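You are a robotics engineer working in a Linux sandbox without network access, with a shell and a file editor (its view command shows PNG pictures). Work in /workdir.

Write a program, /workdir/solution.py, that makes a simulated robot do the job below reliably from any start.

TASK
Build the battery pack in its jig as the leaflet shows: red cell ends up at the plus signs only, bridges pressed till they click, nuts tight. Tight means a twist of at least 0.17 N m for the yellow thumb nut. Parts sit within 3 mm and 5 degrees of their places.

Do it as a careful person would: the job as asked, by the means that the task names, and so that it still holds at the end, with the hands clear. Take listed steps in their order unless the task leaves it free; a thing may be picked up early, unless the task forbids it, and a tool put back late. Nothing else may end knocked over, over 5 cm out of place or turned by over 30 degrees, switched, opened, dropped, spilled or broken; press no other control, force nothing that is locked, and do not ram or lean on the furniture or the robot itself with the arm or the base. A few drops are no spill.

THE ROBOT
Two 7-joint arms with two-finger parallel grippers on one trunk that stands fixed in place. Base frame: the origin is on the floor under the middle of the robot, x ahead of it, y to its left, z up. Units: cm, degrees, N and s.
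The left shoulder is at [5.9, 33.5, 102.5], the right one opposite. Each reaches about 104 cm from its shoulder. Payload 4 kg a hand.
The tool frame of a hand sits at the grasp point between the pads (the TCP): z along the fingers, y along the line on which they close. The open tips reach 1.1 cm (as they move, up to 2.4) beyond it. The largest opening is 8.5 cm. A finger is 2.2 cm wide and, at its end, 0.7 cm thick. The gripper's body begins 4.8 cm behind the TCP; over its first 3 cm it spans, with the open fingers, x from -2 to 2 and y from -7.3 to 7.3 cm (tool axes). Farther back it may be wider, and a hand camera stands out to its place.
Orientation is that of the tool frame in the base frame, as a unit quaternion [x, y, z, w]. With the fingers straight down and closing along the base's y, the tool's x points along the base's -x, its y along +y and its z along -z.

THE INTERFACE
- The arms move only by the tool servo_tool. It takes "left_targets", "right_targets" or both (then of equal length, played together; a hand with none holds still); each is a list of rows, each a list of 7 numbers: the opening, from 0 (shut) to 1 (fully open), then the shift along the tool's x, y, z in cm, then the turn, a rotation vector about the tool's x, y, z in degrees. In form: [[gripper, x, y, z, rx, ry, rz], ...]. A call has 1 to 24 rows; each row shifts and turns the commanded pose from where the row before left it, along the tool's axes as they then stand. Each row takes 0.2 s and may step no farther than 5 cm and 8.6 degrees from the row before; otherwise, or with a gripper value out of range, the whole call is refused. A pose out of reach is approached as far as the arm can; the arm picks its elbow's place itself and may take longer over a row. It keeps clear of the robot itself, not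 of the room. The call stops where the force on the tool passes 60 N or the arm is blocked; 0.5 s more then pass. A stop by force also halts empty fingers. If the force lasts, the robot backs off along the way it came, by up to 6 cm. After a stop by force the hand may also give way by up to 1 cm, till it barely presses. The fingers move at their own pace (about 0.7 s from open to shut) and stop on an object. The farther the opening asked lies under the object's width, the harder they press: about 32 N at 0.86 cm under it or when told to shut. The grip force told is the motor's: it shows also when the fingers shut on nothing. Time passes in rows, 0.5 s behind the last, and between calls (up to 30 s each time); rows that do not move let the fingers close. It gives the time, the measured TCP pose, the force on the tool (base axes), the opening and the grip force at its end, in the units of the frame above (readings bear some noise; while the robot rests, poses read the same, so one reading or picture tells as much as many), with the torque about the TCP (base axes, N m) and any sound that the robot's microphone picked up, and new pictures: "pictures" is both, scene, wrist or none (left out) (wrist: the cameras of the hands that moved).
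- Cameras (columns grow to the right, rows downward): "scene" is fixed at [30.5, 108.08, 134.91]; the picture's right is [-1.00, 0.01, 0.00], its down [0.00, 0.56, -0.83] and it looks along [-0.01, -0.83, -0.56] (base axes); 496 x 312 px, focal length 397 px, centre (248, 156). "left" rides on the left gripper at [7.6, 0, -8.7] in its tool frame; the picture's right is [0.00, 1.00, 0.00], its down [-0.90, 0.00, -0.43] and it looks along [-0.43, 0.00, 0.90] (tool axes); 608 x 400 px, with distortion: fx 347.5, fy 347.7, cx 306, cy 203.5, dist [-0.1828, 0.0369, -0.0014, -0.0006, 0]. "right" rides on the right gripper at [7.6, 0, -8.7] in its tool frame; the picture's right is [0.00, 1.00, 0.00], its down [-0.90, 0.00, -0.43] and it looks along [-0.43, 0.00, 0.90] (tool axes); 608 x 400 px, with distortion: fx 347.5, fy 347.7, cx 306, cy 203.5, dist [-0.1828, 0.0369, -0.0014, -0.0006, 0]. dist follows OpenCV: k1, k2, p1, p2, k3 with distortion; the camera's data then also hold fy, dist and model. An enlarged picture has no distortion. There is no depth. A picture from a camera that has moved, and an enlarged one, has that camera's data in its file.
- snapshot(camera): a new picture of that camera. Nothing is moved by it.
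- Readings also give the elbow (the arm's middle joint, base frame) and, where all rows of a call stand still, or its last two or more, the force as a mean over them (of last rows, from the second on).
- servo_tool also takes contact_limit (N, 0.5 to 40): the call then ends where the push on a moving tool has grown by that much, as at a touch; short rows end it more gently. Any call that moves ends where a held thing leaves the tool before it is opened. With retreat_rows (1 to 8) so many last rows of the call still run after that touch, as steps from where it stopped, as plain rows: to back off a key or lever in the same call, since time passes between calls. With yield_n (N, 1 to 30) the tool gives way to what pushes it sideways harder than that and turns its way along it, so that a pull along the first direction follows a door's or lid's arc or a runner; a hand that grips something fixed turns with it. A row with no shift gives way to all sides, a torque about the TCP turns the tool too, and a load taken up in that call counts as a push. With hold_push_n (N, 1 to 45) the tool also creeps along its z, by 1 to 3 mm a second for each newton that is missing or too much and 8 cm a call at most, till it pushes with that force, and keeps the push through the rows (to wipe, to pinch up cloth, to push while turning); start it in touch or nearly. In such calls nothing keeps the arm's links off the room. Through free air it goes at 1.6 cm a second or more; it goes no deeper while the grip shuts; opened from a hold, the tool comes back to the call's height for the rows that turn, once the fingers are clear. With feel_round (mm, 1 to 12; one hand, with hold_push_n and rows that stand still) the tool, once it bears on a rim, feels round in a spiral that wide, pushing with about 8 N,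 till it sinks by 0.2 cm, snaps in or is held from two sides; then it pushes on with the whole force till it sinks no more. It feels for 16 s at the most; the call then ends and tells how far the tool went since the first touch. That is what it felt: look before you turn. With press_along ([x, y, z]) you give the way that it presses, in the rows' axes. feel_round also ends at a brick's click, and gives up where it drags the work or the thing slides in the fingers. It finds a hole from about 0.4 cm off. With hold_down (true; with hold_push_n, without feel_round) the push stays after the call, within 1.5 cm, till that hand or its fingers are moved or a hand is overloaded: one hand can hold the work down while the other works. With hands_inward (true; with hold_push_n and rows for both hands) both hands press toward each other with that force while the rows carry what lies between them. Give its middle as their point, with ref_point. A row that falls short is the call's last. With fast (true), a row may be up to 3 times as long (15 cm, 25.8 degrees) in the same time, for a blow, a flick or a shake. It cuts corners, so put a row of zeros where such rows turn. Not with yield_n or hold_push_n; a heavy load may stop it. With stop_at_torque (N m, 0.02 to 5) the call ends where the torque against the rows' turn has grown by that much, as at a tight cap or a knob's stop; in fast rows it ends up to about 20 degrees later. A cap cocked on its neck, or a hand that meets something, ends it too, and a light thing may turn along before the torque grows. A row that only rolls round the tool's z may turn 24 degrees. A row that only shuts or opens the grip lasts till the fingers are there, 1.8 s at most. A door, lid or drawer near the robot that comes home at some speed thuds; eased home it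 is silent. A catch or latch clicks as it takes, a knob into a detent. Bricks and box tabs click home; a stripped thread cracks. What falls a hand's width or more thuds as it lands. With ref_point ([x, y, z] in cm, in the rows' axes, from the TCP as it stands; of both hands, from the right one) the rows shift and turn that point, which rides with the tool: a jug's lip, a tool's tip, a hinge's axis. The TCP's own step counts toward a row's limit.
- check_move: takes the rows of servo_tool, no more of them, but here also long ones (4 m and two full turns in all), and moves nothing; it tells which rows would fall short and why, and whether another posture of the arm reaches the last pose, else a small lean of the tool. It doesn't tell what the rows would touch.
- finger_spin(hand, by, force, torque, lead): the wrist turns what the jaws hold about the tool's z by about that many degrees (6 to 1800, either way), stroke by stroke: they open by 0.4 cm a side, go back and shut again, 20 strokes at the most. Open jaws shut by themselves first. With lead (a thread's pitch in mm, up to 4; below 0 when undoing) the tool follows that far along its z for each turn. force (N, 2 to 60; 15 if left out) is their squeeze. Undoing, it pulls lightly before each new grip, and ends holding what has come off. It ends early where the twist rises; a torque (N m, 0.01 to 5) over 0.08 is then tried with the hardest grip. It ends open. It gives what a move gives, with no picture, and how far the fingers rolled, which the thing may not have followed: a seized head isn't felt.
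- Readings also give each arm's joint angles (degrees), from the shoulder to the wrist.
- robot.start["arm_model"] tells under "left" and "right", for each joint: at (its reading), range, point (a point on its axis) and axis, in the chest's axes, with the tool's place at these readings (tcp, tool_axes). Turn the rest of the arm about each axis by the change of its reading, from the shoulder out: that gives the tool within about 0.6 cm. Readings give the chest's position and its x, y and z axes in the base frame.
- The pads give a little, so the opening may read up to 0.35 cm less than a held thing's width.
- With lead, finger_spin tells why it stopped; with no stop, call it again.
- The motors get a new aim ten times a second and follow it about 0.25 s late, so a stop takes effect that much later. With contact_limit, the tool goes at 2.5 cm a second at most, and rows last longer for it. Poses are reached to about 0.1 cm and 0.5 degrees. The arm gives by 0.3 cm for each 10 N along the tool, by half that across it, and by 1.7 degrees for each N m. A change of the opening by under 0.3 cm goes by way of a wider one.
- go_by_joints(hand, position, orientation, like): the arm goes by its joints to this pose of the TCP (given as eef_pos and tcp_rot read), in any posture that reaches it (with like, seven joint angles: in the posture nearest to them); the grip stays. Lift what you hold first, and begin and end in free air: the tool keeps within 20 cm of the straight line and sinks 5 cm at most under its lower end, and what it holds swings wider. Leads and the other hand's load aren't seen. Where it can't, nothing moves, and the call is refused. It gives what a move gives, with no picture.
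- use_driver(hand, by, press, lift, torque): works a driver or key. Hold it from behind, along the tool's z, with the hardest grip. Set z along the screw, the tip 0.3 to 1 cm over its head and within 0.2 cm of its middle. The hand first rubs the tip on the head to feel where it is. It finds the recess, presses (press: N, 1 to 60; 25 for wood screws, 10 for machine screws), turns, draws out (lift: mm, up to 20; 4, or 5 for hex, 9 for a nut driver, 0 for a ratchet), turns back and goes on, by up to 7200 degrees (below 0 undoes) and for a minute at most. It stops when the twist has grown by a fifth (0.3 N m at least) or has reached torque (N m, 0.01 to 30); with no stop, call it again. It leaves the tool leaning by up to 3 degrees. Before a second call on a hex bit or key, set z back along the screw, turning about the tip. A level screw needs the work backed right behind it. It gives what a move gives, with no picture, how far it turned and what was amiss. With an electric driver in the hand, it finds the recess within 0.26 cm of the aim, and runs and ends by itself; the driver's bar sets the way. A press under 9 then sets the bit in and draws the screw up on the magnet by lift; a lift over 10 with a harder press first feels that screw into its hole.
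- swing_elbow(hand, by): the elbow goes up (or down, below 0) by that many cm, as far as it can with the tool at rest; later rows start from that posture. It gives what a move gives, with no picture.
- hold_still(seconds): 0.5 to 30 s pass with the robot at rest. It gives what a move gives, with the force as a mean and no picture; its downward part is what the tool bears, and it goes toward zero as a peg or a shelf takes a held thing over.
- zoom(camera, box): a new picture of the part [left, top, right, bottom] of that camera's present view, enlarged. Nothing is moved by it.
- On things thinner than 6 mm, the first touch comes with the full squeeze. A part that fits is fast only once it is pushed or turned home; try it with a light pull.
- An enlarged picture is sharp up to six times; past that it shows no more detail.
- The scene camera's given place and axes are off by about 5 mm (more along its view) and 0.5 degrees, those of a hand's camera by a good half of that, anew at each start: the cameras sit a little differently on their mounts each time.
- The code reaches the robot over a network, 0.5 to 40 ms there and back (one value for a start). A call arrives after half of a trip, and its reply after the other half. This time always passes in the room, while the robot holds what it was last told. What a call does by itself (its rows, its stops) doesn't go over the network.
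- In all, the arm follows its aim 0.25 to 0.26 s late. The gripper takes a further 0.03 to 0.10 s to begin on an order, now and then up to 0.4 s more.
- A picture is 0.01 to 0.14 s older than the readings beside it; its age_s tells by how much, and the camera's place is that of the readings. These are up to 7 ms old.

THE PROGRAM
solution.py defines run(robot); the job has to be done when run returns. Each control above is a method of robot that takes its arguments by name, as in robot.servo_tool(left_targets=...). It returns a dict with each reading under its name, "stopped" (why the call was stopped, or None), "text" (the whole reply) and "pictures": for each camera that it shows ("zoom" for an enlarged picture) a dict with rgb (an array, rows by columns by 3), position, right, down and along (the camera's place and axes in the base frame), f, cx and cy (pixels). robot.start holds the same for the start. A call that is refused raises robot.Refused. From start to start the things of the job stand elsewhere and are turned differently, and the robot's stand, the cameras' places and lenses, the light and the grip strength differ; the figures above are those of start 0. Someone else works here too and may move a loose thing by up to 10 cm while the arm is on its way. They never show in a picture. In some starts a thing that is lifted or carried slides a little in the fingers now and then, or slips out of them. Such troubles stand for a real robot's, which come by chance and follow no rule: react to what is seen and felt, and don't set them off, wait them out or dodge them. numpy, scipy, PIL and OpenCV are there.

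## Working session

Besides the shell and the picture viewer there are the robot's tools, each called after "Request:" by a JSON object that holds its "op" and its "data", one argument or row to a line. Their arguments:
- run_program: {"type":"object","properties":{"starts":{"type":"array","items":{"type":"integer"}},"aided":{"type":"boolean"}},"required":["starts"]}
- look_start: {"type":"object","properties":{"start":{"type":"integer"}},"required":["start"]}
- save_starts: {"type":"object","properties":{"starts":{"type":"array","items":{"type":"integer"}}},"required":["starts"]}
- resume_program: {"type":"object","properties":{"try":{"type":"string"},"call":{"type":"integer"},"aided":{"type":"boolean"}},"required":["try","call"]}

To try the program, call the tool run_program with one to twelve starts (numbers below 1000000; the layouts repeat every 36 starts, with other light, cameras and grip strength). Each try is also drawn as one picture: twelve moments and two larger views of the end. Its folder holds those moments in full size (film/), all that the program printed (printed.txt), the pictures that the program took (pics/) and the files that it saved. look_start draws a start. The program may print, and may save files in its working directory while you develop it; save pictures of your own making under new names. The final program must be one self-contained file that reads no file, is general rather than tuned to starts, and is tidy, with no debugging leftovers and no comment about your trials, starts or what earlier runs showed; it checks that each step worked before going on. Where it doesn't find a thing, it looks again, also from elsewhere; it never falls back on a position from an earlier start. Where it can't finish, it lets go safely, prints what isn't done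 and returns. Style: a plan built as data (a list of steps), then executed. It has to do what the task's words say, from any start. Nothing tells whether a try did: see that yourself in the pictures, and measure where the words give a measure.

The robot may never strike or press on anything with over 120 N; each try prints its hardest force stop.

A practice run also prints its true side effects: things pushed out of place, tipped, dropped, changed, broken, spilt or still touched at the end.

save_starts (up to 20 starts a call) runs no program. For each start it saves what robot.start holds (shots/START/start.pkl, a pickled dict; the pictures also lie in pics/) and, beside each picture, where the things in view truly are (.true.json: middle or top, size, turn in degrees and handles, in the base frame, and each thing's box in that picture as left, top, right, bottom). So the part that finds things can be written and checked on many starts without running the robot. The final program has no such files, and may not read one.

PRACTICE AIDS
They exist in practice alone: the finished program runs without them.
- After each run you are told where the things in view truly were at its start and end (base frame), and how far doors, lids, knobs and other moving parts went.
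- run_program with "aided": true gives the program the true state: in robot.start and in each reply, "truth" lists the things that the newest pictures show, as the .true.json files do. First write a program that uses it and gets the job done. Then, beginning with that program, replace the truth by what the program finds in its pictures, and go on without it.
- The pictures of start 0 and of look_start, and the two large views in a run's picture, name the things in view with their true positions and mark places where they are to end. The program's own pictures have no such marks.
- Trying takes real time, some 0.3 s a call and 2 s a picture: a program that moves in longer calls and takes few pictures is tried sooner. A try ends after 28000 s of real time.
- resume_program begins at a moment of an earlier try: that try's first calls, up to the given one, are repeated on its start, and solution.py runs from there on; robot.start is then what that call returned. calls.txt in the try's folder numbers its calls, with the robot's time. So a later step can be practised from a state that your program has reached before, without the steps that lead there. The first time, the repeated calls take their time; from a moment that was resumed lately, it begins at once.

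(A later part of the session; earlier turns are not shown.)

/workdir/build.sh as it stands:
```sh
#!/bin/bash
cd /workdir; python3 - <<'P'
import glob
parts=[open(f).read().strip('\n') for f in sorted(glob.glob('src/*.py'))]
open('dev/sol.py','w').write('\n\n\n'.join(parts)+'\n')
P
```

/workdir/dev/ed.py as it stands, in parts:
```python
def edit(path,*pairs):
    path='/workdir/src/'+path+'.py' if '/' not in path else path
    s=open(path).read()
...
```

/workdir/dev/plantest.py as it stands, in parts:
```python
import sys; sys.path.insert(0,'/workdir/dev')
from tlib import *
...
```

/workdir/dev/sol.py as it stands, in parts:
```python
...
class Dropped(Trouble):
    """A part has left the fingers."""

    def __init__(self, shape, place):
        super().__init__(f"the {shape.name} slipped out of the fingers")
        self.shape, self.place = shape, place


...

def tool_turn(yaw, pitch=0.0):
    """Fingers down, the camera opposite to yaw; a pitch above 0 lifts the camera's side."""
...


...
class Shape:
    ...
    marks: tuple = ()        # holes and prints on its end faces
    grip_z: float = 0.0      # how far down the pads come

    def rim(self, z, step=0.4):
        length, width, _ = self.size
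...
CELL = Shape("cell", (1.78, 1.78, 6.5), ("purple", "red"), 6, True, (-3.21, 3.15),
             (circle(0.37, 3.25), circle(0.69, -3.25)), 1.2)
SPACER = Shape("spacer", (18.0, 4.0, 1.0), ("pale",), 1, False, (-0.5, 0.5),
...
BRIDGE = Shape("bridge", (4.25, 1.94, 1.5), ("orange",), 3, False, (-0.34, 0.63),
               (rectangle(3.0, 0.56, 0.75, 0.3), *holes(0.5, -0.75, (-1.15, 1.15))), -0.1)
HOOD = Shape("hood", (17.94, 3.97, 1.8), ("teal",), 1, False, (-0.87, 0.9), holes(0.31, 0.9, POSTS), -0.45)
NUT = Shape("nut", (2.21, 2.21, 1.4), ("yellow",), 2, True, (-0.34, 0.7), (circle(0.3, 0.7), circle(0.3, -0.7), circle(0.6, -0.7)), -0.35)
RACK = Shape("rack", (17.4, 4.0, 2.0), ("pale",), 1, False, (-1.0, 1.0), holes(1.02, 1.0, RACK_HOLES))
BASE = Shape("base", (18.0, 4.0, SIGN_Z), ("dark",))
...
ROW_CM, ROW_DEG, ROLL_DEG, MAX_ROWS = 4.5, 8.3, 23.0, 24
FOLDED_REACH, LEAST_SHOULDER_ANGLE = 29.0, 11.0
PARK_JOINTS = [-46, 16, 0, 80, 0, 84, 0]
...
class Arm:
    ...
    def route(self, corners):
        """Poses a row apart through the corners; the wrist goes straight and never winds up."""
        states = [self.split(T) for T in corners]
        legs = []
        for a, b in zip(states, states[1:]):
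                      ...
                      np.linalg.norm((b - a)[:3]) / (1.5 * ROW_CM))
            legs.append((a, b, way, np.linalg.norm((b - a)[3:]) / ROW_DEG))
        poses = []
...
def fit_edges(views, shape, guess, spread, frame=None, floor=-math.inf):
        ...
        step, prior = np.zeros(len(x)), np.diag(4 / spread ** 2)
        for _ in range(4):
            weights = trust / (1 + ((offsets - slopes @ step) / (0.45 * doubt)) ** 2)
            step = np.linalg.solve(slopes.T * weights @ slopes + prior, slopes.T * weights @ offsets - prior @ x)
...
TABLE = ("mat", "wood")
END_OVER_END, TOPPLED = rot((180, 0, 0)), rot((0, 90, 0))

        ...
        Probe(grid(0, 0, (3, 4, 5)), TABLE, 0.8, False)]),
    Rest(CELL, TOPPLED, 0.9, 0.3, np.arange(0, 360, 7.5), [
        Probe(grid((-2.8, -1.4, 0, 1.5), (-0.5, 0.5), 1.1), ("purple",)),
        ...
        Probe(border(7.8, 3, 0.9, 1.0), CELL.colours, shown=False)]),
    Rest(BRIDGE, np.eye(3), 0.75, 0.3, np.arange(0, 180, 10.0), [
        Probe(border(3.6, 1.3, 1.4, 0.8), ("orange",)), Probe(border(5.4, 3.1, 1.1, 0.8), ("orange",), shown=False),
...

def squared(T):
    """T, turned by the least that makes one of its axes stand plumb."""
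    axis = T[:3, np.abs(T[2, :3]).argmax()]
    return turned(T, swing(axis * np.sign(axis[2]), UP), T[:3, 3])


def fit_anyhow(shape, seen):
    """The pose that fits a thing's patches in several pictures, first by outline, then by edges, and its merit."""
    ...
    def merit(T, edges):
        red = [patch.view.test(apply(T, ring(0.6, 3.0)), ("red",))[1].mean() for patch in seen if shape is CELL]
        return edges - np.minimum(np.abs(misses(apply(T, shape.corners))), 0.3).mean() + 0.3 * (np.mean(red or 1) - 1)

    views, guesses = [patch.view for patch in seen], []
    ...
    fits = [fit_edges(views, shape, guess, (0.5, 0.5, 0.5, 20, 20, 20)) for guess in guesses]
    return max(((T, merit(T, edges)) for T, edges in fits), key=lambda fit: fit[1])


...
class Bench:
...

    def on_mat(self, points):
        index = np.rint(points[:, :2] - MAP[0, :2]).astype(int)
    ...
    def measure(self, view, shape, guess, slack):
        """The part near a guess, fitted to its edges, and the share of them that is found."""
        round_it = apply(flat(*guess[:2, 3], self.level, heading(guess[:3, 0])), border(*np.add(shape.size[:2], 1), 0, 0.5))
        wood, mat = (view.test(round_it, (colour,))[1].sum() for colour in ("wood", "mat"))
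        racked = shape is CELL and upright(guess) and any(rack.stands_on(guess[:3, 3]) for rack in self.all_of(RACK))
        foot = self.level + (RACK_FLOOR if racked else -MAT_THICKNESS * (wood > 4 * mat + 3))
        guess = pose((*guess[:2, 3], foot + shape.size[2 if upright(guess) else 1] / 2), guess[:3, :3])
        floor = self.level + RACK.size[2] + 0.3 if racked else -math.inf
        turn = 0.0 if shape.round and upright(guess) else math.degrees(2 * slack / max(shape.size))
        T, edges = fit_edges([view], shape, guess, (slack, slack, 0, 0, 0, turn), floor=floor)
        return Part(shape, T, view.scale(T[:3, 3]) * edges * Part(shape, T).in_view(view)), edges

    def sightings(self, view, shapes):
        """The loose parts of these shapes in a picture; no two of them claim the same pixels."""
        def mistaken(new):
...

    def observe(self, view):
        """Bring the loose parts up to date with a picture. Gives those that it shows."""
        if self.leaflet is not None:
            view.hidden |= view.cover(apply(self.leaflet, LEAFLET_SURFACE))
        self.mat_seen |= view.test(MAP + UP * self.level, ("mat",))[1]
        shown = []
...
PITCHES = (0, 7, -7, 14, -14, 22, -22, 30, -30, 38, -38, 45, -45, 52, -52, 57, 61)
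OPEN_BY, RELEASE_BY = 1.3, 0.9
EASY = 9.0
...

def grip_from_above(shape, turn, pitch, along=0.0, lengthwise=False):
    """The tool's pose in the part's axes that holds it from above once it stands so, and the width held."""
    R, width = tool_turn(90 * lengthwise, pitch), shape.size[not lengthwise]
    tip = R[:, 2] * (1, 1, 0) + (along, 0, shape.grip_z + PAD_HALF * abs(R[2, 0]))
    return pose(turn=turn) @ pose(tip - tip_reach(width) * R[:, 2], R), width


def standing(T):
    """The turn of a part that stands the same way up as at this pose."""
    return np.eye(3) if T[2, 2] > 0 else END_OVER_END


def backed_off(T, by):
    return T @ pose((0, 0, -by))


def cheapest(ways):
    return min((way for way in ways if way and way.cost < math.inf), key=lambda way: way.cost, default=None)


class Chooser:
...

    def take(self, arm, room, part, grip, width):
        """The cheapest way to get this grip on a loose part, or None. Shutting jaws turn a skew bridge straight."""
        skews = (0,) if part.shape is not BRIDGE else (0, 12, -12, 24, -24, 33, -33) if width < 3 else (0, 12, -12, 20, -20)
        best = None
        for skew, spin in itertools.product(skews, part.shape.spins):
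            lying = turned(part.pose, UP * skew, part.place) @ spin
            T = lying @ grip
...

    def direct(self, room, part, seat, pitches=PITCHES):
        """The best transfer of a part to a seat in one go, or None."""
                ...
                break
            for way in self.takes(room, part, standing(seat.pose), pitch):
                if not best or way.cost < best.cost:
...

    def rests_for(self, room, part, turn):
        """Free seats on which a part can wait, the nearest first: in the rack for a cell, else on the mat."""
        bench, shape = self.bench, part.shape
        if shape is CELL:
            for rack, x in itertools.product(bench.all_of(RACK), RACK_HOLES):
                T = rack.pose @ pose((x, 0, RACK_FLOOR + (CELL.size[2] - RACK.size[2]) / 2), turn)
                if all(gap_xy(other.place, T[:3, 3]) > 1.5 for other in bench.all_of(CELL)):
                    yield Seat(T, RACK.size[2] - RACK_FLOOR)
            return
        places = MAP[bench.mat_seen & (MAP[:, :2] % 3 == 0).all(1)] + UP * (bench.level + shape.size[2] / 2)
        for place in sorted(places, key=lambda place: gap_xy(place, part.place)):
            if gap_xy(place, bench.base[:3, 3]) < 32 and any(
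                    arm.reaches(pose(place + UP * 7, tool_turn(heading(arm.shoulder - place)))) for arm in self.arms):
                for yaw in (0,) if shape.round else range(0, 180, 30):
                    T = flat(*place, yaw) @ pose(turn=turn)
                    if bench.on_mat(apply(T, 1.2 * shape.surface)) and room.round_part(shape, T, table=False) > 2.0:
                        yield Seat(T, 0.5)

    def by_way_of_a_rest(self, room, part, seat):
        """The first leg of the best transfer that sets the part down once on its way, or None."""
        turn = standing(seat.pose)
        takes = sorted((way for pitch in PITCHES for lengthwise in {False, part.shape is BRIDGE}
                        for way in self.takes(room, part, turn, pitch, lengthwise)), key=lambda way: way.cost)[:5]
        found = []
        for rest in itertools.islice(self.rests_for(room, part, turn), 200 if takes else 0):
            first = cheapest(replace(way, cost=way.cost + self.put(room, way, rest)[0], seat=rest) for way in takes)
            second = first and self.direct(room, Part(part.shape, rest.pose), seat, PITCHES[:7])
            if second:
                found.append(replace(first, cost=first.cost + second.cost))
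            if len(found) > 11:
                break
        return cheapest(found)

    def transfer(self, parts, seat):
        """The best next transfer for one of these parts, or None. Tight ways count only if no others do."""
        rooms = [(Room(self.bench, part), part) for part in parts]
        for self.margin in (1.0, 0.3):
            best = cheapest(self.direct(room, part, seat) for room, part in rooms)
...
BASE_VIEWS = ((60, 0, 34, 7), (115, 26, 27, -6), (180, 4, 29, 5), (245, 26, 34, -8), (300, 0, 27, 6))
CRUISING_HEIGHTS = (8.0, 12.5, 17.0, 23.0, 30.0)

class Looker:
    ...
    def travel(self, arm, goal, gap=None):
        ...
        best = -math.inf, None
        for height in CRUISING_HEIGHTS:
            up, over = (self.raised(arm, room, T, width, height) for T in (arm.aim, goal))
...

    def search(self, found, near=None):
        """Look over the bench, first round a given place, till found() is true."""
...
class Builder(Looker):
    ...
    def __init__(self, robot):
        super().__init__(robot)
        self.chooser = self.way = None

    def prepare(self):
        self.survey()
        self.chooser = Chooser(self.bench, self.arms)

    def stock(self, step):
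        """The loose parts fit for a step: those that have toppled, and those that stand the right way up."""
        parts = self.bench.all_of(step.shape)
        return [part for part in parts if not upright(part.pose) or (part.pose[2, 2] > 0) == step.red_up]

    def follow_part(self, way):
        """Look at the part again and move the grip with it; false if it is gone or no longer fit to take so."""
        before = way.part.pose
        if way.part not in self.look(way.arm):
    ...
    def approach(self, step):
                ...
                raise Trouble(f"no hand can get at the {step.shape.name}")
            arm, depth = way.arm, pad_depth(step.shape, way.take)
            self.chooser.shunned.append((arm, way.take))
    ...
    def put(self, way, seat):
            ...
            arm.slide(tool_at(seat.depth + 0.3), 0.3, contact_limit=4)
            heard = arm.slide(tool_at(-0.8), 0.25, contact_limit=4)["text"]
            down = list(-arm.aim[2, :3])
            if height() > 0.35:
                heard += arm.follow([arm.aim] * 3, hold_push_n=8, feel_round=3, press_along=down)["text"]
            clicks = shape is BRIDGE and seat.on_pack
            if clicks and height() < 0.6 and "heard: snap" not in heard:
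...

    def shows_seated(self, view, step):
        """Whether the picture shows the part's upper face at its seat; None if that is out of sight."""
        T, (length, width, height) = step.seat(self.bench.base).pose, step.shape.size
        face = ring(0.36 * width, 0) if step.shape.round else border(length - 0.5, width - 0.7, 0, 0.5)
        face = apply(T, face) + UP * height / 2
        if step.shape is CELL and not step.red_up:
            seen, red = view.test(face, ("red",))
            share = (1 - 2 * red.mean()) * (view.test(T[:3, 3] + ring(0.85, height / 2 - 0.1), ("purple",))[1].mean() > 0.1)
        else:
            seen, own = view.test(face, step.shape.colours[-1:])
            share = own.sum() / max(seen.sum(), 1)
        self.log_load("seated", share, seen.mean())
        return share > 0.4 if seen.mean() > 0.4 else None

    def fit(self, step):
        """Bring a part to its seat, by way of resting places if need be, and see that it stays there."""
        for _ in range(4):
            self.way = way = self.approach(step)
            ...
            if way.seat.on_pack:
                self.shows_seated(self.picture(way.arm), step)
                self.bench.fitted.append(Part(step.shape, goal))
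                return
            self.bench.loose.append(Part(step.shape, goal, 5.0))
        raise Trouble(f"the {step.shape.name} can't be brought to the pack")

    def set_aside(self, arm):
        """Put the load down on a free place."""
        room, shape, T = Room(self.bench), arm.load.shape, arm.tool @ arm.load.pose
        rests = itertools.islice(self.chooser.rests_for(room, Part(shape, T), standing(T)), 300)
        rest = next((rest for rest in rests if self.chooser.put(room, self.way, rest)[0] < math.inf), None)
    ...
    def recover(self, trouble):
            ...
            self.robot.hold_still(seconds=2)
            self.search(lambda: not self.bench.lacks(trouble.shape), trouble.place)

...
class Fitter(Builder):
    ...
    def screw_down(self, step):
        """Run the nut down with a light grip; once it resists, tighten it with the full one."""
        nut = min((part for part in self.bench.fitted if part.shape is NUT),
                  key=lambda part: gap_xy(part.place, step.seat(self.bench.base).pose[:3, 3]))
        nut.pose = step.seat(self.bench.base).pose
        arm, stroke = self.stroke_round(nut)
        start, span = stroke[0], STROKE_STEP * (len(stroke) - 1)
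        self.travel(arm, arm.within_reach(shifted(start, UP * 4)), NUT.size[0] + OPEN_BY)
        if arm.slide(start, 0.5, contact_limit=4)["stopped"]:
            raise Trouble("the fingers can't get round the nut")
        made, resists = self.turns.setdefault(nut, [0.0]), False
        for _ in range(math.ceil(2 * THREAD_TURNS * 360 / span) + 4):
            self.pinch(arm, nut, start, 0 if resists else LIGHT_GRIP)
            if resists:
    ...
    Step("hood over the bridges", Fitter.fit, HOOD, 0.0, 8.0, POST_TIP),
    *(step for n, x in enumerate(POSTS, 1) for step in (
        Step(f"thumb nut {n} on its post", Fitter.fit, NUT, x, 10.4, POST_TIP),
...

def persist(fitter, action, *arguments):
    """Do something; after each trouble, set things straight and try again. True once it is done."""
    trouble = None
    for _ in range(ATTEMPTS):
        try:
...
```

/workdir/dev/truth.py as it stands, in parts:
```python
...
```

```bash
cd /workdir; cat > /tmp/e.py <<'E'
import sys; sys.path.insert(0,'/workdir/dev')
from ed import edit
edit('43_stray',
(('def squared(','def fit_anyhow('),''),
("""        return edges - np.minimum(np.abs(misses(apply(T, shape.corners))), 0.3).mean() + 0.3 * (np.mean(red or 1) - 1)
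""","""        outline = np.minimum(np.abs(misses(apply(T, shape.corners))), 0.3).mean()
        return edges - outline + (0.3 * (np.mean(red) - 1) if red else 0.03 * T[2, 2])
"""),
("""    return max(((T, merit(T, edges)) for T, edges in fits), key=lambda fit: fit[1])
""","""    T, edges = max(fits, key=lambda fit: merit(*fit))
    T = T @ over if shape is SPACER and T[2, 2] < 0 else T
    return T @ flat(0, 0, 0, shape.round * heading(-T[2, :3])), merit(T, edges)
"""))
edit('10_math',('def tool_turn(','''def squared(T):
    """T, turned by the least that makes one of its axes stand plumb."""
    axis = T[:3, np.abs(T[2, :3]).argmax()]
    return turned(T, swing(axis * np.sign(axis[2]), UP), T[:3, 3])


def tool_turn('''))
edit('15_parts',("""    grip_z: float = 0.0      # how far down the pads come
""","""    grip_z: float = 0.0      # how far down the pads come
    side: tuple = None       # the turn that lays it on its side
"""),
("""    def rim(self""","""    def extent(self, turn):
        \"\"\"Its size along the table's axes when it is turned so.\"\"\"
        return np.abs(turn[:3, :3]) @ self.size

    def rim(self"""),
("circle(0.69, -3.25)), 1.2)","circle(0.69, -3.25)), 1.2, (0, 90, 0))"),
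("(-1.15, 1.15))), -0.1)","(-1.15, 1.15))), -0.1, (90, 0, 0))"),
("circle(0.6, -0.7)), -0.35)","circle(0.6, -0.7)),\n            -0.35, (0, 90, 0))"))
edit('41_spot',("END_OVER_END, TOPPLED = rot((180, 0, 0)), rot((0, 90, 0))","END_OVER_END = rot((180, 0, 0))"),
(("    Rest(CELL, TOPPLED","    Rest(BRIDGE"),""))
edit('50_bench',
("""    def on_mat(self""",'''    def askew(self, part):
        """Whether it lies in some other way than standing on the table or in the rack."""
        return abs(part.pose[2, 2]) < 0.995 or part.place[2] - part.shape.size[2] / 2 > self.level + RACK_FLOOR + 0.3

    def on_mat(self'''),
(("        round_it = apply(","        return Part(shape, T, view.scale"),'''        round_it = apply(flat(*guess[:2, 3], self.level, heading(guess[:3, 0])), border(*np.add(shape.size[:2], 1), 0, 0.5))
        wood, mat = (view.test(round_it, (colour,))[1].sum() for colour in ("wood", "mat"))
        racked = shape is CELL and upright(guess) and any(rack.stands_on(guess[:3, 3]) for rack in self.all_of(RACK))
        foot = self.level + (RACK_FLOOR if racked else -MAT_THICKNESS * (wood > 4 * mat + 3))
        level = squared(guess)
        drop = level[2, 3] - shape.extent(level)[2] / 2 - foot
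        if abs(drop) < 0.45 and turn_between(level, guess) < 5:
            guess = shifted(level, -UP * drop)
        floor = self.level + RACK.size[2] + 0.3 if racked else -math.inf
        turn = 0.0 if shape.round and abs(guess[2, 2]) > 0.995 else math.degrees(2 * slack / max(shape.size))
        T, edges = fit_edges([view], shape, guess, (slack, slack, 0, 0, 0, turn), floor=floor)
'''),
("""    def observe(self, view):
        \"\"\"Bring the loose parts up to date with a picture. Gives those that it shows.\"\"\"
        if self.leaflet is not None:
            view.hidden |= view.cover(apply(self.leaflet, LEAFLET_SURFACE))
""",'''    def hide_leaflet(self, view):
        if self.leaflet is not None:
            view.hidden |= view.cover(apply(self.leaflet, LEAFLET_SURFACE))

    def unexplained(self, view, shape):
        """The patches of a shape's colours that no known thing accounts for."""
        self.hide_leaflet(view)
        for part in self.loose + self.fitted:
            if part.shape.colours == shape.colours:
                view.hidden |= view.cover(part.surface(), 2)
        return list(patches(view, shape, self.level))

    def observe(self, view):
        """Bring the loose parts up to date with a picture. Gives those that it shows."""
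        self.hide_leaflet(view)
'''))
edit('30_arm',("""        states = [self.split(T) for T in corners]
""","""        states, pace = [self.split(T) for T in corners], CARRYING_PACE if self.load else 1.0
"""),("legs.append((a, b, way, ","legs.append((a, b, way / pace, "),
("FOLDED_REACH, LEAST","CARRYING_PACE = 0.6\nFOLDED_REACH, LEAST"))
edit('60_choose',
(("def grip_from_above(","def backed_off("),'''def grip_from_above(shape, turn, pitch, along=0.0, lengthwise=False):
    """The tool's pose in the part's axes that holds it from above once it rests with this turn, and the width held."""
    R, size = tool_turn(90 * lengthwise, pitch), shape.extent(turn)
    width = size[0 if lengthwise else 1]
    lowest = shape.grip_z if upright(turn) and not lengthwise else 0.3 - size[2] / 2
    tip = R[:, 2] * (1, 1, 0) + (along, 0, lowest + PAD_HALF * abs(R[2, 0]))
    return pose(turn=turn.T) @ pose(tip - tip_reach(width) * R[:, 2], R), width


def resting(shape, T):
    """The turn with which a part rests the same way up as at this pose."""
    return rot(shape.side) if shape.side and not upright(T) else np.eye(3) if T[2, 2] > 0 else END_OVER_END


def turn_toward(shape, T, goal):
    """The next way to rest on the way from a pose to a goal; upside down, that is on its side."""
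    return rot(shape.side) if shape.side and T[2, 2] * goal[2, 2] < -0.35 else resting(shape, goal)


'''),
(("    def take(self","    def direct("),'''    def take(self, arm, room, part, grip, width, leeway):
        """The cheapest way to get this grip on a loose part, higher by up to the leeway, or None."""
        best = None
        for skew, spin in itertools.product(SKEWS[:5 if width > 3 else 7] if part.shape is BRIDGE else (0,),
                                            part.shape.spins):
            lying = turned(part.pose, UP * skew, part.place) @ spin
            T, gap = lying @ grip, width + OPEN_BY + 3 * abs(math.sin(math.radians(skew)))
            tips = backed_off(T, -tip_reach(width))[2, 3] - np.abs(T[2, :2]) @ (PAD_HALF, gap / 2 + 0.7)
            sunk = max(room.level + 0.22 - tips, 0)
            if abs(T[2, 1]) > 0.6 or T[2, 2] > -0.45 or sunk > leeway:
                continue
            T = shifted(T, UP * sunk)
            cost = abs(skew) / 6 + sunk + 8 * abs(T[2, 1]) + 0.5 * arm.way_to(T)
            if not best or cost < best.cost:
                cost += self.effort(arm, room, T, gap, 2.5)
                best = cheapest([best, Transfer(cost, arm, part, T, inverse(lying) @ T, width, gap)])
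        return best

    def takes(self, room, part, turn, pitch, lengthwise=False):
        """The ways to take a part such that the tool leans by pitch once the part rests with this turn."""
        leeway = 0.35 if upright(part.pose) == upright(turn) else 1.0
        for arm, along in itertools.product(self.arms, (0, 3, -3, 5.5, -5.5) if part.shape.size[0] > 9 else (0,)):
            way = self.take(arm, room, part, *grip_from_above(part.shape, turn, pitch, along, lengthwise), leeway)
            if way:
                yield replace(way, cost=way.cost + abs(along) / 1.5 + lengthwise)

    def best_takes(self, room, part, turn):
        """The best few ways to take a part that is then to be set down on the table with this turn."""
        ways = [way for pitch in PITCHES if pitch > -40 or part.shape is CELL and upright(turn)
                for lengthwise in {False, part.shape is BRIDGE}
                for way in self.takes(room, part, turn, pitch, lengthwise)]
        return sorted(ways, key=lambda way: way.cost)[:8]

    def put(self, room, way, seat):
        """The cost of the best way to seat a part that is held so, and the part's pose there."""
        ways = []
        for T in (seat.pose @ spin for spin in way.part.shape.spins[:None if upright(seat.pose) else 1]):
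            tool = T @ way.grip
            cost = self.effort(way.arm, room, tool, way.width + RELEASE_BY, seat.depth + 1.0)
            ways.append((cost + 0.5 * way.arm.way_to(tool, way.take)
                         + seat.on_pack * (angle_between(tool[:3, 2], -UP) / 13) ** 2, T))
        return min(ways, key=lambda way: way[0])

'''),
("""        best = None
        for pitch in pitches:
""","""        if self.bench.askew(part) or part.pose[2, 2] * seat.pose[2, 2] < 0:
            return None
        best = None
        for pitch in pitches:
"""),
("self.takes(room, part, standing(seat.pose), pitch)","self.takes(room, part, resting(part.shape, seat.pose), pitch)"),
(("    def rests_for(","    def transfer("),'''    def rests_for(self, room, part, turn):
        """Free places on the mat where a part can wait with this turn, the nearest first."""
        bench, shape = self.bench, part.shape
        places = MAP[bench.mat_seen & (MAP[:, :2] % 4 == 0).all(1)] + UP * (bench.level + shape.extent(turn)[2] / 2)
        for place in sorted(places, key=lambda place: gap_xy(place, part.place)):
            if gap_xy(place, bench.base[:3, 3]) < 32 and any(
                    arm.reaches(pose(place + UP * 7, tool_turn(heading(arm.shoulder - place)))) for arm in self.arms):
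                for yaw in range(0, 360 if not upright(turn) else 30 if shape.round else 180, 30):
                    T = flat(*place, yaw) @ pose(turn=turn)
                    if bench.on_mat(apply(T, 1.2 * shape.surface)) and room.round_part(shape, T, table=False) > 2.0:
                        yield Seat(T, 0.5)

    def onward(self, room, part, seat):
        """The best way on from a resting place: to the seat, or the take that turns it further."""
        turn = turn_toward(part.shape, part.pose, seat.pose)
        if part.pose[2, 2] * seat.pose[2, 2] > 0.9:
            return self.direct(room, part, seat, PITCHES[:7])
        return cheapest(self.best_takes(room, part, turn))

    def by_way_of_a_rest(self, room, part, seat):
        """The best transfer to a resting place from which a part can go on, turning it if that is possible; or None."""
        turns = turn_toward(part.shape, part.pose, seat.pose), resting(part.shape, part.pose)
        found = []
        for turn in turns[:1 if np.allclose(*turns) else 2]:
            takes = self.best_takes(room, part, turn)
            for rest in itertools.islice(self.rests_for(room, part, turn), 400 if takes else 0):
                first = cheapest(replace(way, cost=way.cost + self.put(room, way, rest)[0], seat=rest) for way in takes)
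                second = first and self.onward(room, Part(part.shape, rest.pose), seat)
                if second:
                    found.append(replace(first, cost=first.cost + second.cost))
                if len(found) > 11:
                    break
            if found:
                break
        return cheapest(found)

'''),
("OPEN_BY, RELEASE_BY","SKEWS = (0, 12, -12, 21, -21, 33, -33)  # shutting jaws turn a skew bridge straight\nOPEN_BY, RELEASE_BY"))
edit('70_looking',
("CRUISING_HEIGHTS = (8.0, 12.5, 17.0, 23.0, 30.0)","CRUISING_HEIGHTS, CARRYING_HEIGHTS = (8.0, 12.5, 17.0, 23.0, 30.0), (3.2, 5.0)"),
("for height in CRUISING_HEIGHTS:","for height in CARRYING_HEIGHTS * bool(arm.load) + CRUISING_HEIGHTS:"),
(("    def search(",None),'''    def view_at(self, place, turns, distance):
        """A picture of a place from the first of these sides that a hand can get to, or None."""
        arms = sorted(self.arms, key=lambda arm: gap_xy(place, arm.shoulder) + 0.3 * gap_xy(place, arm.aim[:3, 3]))
        for arm, turn in itertools.product(arms, turns):
            T = self.view_of(arm, place, turn, 0, distance)
            if T is not None:
                self.travel(arm, T, MAX_GAP)
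                return self.picture(arm)
        return None

    def views_round(self, place):
        """Close pictures of a place from up to four sides."""
        for turns in ((75, 100, 50), (150, 130, 170), (215, 235, 195), (290, 265, 310)):
            view = self.view_at(place, turns, 25)
            if view:
                yield view

    def tour(self, near):
        """Pictures of the whole bench, first round a given place."""
        places = apply(self.bench.base, [(0, 0, 0), *(r * bearing(a + r) for r in (20, 38) for a in range(0, 360, 60))])
        if near is not None:
            places = [(*near[:2], self.bench.level), *sorted(places, key=lambda place: gap_xy(place, near))]
        for turns, distance in (((180, 120, 240, 70, 290), 36), ((70, 290, 120, 240, 180), 27)):
            for place in map(np.array, places):
                view = self.view_at(place, turns, distance)
                if view:
                    yield view

    def examine(self, shape, place):
        """The part near a place, however it lies, measured from several sides; or None."""
        seen = []
        for view in self.views_round(place):
            off = {patch: np.linalg.norm(patch.middle - view.project(place)) / view.scale(place)
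                   for patch in self.bench.unexplained(view, shape)}
            seen += [patch for patch in off if off[patch] == min(off.values()) < 5 + max(shape.size) / 4]
        eyes = [patch.view.eye - place for patch in seen]
        if any(angle_between(a, b) > 12 for a, b in itertools.combinations(eyes, 2)):
            T, merit = fit_anyhow(shape, seen)
            if merit > 0.35:
                return Part(shape, T, 10.0)
        return None

    def hunt(self, shape, near=None):
        """Look over the bench till a missing part of this shape is found. True if it is."""
        bench, examined = self.bench, []
        for view in self.tour(near):
            known = list(bench.loose)
            new = [part for part in bench.observe(view) if part.shape is shape and part not in known]
            bench.loose = [part for part in bench.loose if part not in new]
            clues = [(part.place, part) for part in new] + [
                (view.ground(patch.middle, bench.level + 1.5)[0], None) for patch in bench.unexplained(view, shape)]
            for place, spotted in clues:
                if gap_xy(place, bench.base[:3, 3]) < WORK_RADIUS + 10 and all(gap_xy(place, old) > 3 for old in examined):
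                    examined.append(place)
                    part = self.examine(shape, place) or spotted
                    if part:
                        bench.loose.append(part)
                        return True
        return False
'''))
edit('80_building',
(("    def stock(","    def follow_part("),'''    def stock(self, step):
        """The loose parts for a step in the order of choice: fallen, right way up, and at last upside down."""
        parts = self.bench.all_of(step.shape)
        fallen = [part for part in parts if self.bench.askew(part)]
        ready = [part for part in parts if part not in fallen and (part.pose[2, 2] > 0) == step.red_up]
        return [choice for choice in (fallen, ready) if choice] or [parts] * (self.bench.lacks(step.shape) <= 0)

'''),
(("        way = None\n","            arm, depth = way.arm"),'''        way = None
        for _ in range(8):
            while not self.stock(step):
                if not self.hunt(step.shape, way and way.part.place):
                    raise Trouble(f"no {step.shape.name} is to be found")
            way = next(filter(None, (self.chooser.transfer(parts, step.seat(self.bench.base))
                                     for parts in self.stock(step))), None)
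            if not way:
                part = self.stock(step)[0][0]
                self.bench.loose.remove(part)
                self.hunt(step.shape, part.place)
                raise Trouble(f"no hand can get at the {step.shape.name}")
'''),
(("            heard = arm.slide(tool_at(-0.8)","            down = list("),'''            heard = arm.slide(tool_at(-0.8 if seat.on_pack else -1.6), 0.25, contact_limit=4)["text"]
            if not seat.on_pack:
                return goal
'''),
("clicks = shape is BRIDGE and seat.on_pack","clicks = shape is BRIDGE"),
(("    def shows_seated(","    def fit("),'''    def shows_seated(self, view, step):
        """Whether the picture shows the part at its seat, the right way up."""
        shape, T = step.shape, step.seat(self.bench.base).pose
        length, width, height = shape.size
        T, edges = fit_edges([view], shape, T, (0.3, 0.3, 0.6 if shape is NUT else 0.3, 0, 0, 0),
                             floor=self.bench.level + SIGN_Z + 0.3)
        face = ring(0.33 * width, 0) if shape.round else border(length - 0.5, width - 0.7, 0, 0.5)
        seen, coloured = view.test(apply(T, face) + UP * height / 2, shape.colours[-1:])
        self.log_load("seated", edges, coloured.sum() / max(seen.sum(), 1))
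        return edges > 0.68 and seen.mean() > 0.4 and (coloured.sum() > 0.15 * seen.sum()) == step.red_up

    def seated(self, step, *views):
        """Whether the part is seen at its seat, in these pictures or else from other sides."""
        views = itertools.chain(views, self.views_round(step.seat(self.bench.base).pose[:3, 3]))
        return any(self.shows_seated(view, step) for view in views)

'''),
("        for _ in range(4):\n            self.way","        for _ in range(6):\n            self.way"),
("""                self.shows_seated(self.picture(way.arm), step)
                self.bench.fitted.append(Part(step.shape, goal))
                return
""","""                self.bench.fitted.append(Part(step.shape, goal))
                if not self.seated(step, self.picture(way.arm)):
                    self.bench.fitted.pop()
                    raise Dropped(step.shape, goal[:3, 3], "did not stay in its place")
                return
"""),
("Part(shape, T), standing(T)), 300)","Part(shape, T), resting(shape, T)), 600)"),
("self.search(lambda: not self.bench.lacks(trouble.shape), trouble.place)","self.hunt(trouble.shape, trouble.place)"))
edit('10_math',("""    def __init__(self, shape, place):
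        super().__init__(f"the {shape.name} slipped out of the fingers")""","""    def __init__(self, shape, place, how="slipped out of the fingers"):
        super().__init__(f"the {shape.name} {how}")"""),('"""A part has left the fingers."""','"""A part has fallen near some place."""'))
edit('85_nuts',
(("        nut = min((part for part in self.bench.fitted","        arm, stroke = self.stroke_round"),'''        seat = step.seat(self.bench.base).pose
        nut = next((part for part in self.bench.fitted if part.shape is NUT and gap_xy(part.place, seat[:3, 3]) < 1), None)
        if nut in self.turns and not self.seated(step):
            self.bench.fitted.remove(nut)
            raise Dropped(NUT, nut.place, "has come off its post")
        if nut is None:
            self.fit(replace(step, foot=NUT_HOME + THREAD_TURNS * THREAD_PITCH))
            nut = self.bench.fitted[-1]
        nut.pose = seat
'''),
("""        arm, stroke = self.stroke_round(nut)
""","""        made, resists = self.turns.setdefault(nut, [0.0]), False
        arm, stroke = self.stroke_round(nut)
"""),
("""            raise Trouble("the fingers can't get round the nut")
        made, resists = self.turns.setdefault(nut, [0.0]), False
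""","""            raise Trouble("the fingers can't get round the nut")
"""),
('"""Run the nut down with a light grip; once it resists, tighten it with the full one."""','"""Set a nut on its post and run it down with a light grip; once it resists, tighten it with the full one."""'))
edit('90_plan',(("    *(step for n, x in enumerate(POSTS, 1)","]\n\n\ndef persist"),'''    *(Step(f"thumb nut {n} on and tight", Fitter.screw_down, NUT, x, NUT_HOME, POST_TIP)
      for n, x in enumerate(POSTS, 1)),
'''))
E
python3 /tmp/e.py; ./build.sh; python3 -m pyflakes dev/sol.py 2>&1 | head; cat dev/plantest.py | head -30
```

```text
python3.13: No module named pyflakes
import sys; sys.path.insert(0,'/workdir/dev')
from tlib import *
import truth
class R: pass
def world(s):
    r=R(); r.start=truth.start(s); arms=[Arm(r,x) for x in('left','right')]
    for a in arms: a.aim=a.park
    T=truth.things(s); bt=[t for t in T if t['name']=='pack base'][0]
    b=Bench(flat(*bt['centre'][:2],74.2,bt['yaw']))
    b.loose=[Part(RACK,b.base@flat(-15.5,-13,1),10)]+[Part(NAMES[t['name']],tpose(t),10) for t in T if t['name'] in NAMES]
    lf=[t for t in T if t['name']=='leaflet']
    b.leaflet=flat(*lf[0]['centre'][:2],74.2,lf[0]['yaw'])@flat(0,-9.65,0) if lf else b.base@flat(4,19,0)
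    loc=apply(inverse(b.base),MAP); b.mat_seen=(np.abs(loc[:,0])<24)&(np.abs(loc[:,1])<24)
    return b,arms
if __name__=='__main__':
  for s in map(int,sys.argv[1:]):
    b,arms=world(s); c=Chooser(b,arms); out=[]; t0=time.time()
    for st in PLAN:
        seat=st.seat(b.base)
        for leg in range(3):
            parts=[p for p in b.all_of(st.shape) if p.pose[2,2]*seat.pose[2,2]>0]
            if not parts: out.append('?'); break
            t=c.transfer(parts,seat)
            if not t: out.append('**NONE '+st.shape.name+str([p.place[:2] for p in parts])); break
            P=c.put(Room(b,t.part),t,t.seat)[1]
            t.part.pose=P; t.arm.aim=P@t.grip
            lean=round(angle_between(t.take[:3,2],-UP))
            out.append(f"{st.shape.name[0]}{t.arm.side[0].upper()}{lean or ''}{'' if t.seat is seat else '>'}{'len' if t.width>4.1 else ''}{'!' if c.margin<1 else ''}"+(f'({t.cost:.0f})' if t.cost>9 else ''))
            if t.seat is seat: b.loose.remove(t.part); b.fitted.append(t.part); break
    print(s,round(time.time()-t0),' '.join(out),flush=True)
```

```bash
cd /workdir && ls && cat build.sh && wc -l src/*.py dev/sol.py && cat solution.py
```

```text
build.sh
dev
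layouts.png
m.png
m2.png
pics
reach.py
runs
sheet.py
sheet_left.png
sheet_scene.png
shots
solution.py
src
start0
summ.py
summ2.py
t.py
#!/bin/bash
cd /workdir; python3 - <<'P'
import glob
parts=[open(f).read().strip('\n') for f in sorted(glob.glob('src/*.py'))]
open('dev/sol.py','w').write('\n\n\n'.join(parts)+'\n')
P
    11 src/00_head.py
   123 src/10_math.py
    90 src/15_parts.py
   114 src/20_view.py
   194 src/30_arm.py
    58 src/32_hand.py
   106 src/40_fit.py
   120 src/41_spot.py
    72 src/42_base.py
    71 src/43_stray.py
   167 src/50_bench.py
   185 src/60_choose.py
   196 src/70_looking.py
   202 src/80_building.py
    87 src/85_nuts.py
    56 src/90_plan.py
  1867 dev/sol.py
  3719 total
import sys; sys.path.insert(0,'/workdir/dev')
from dropexp import run
```

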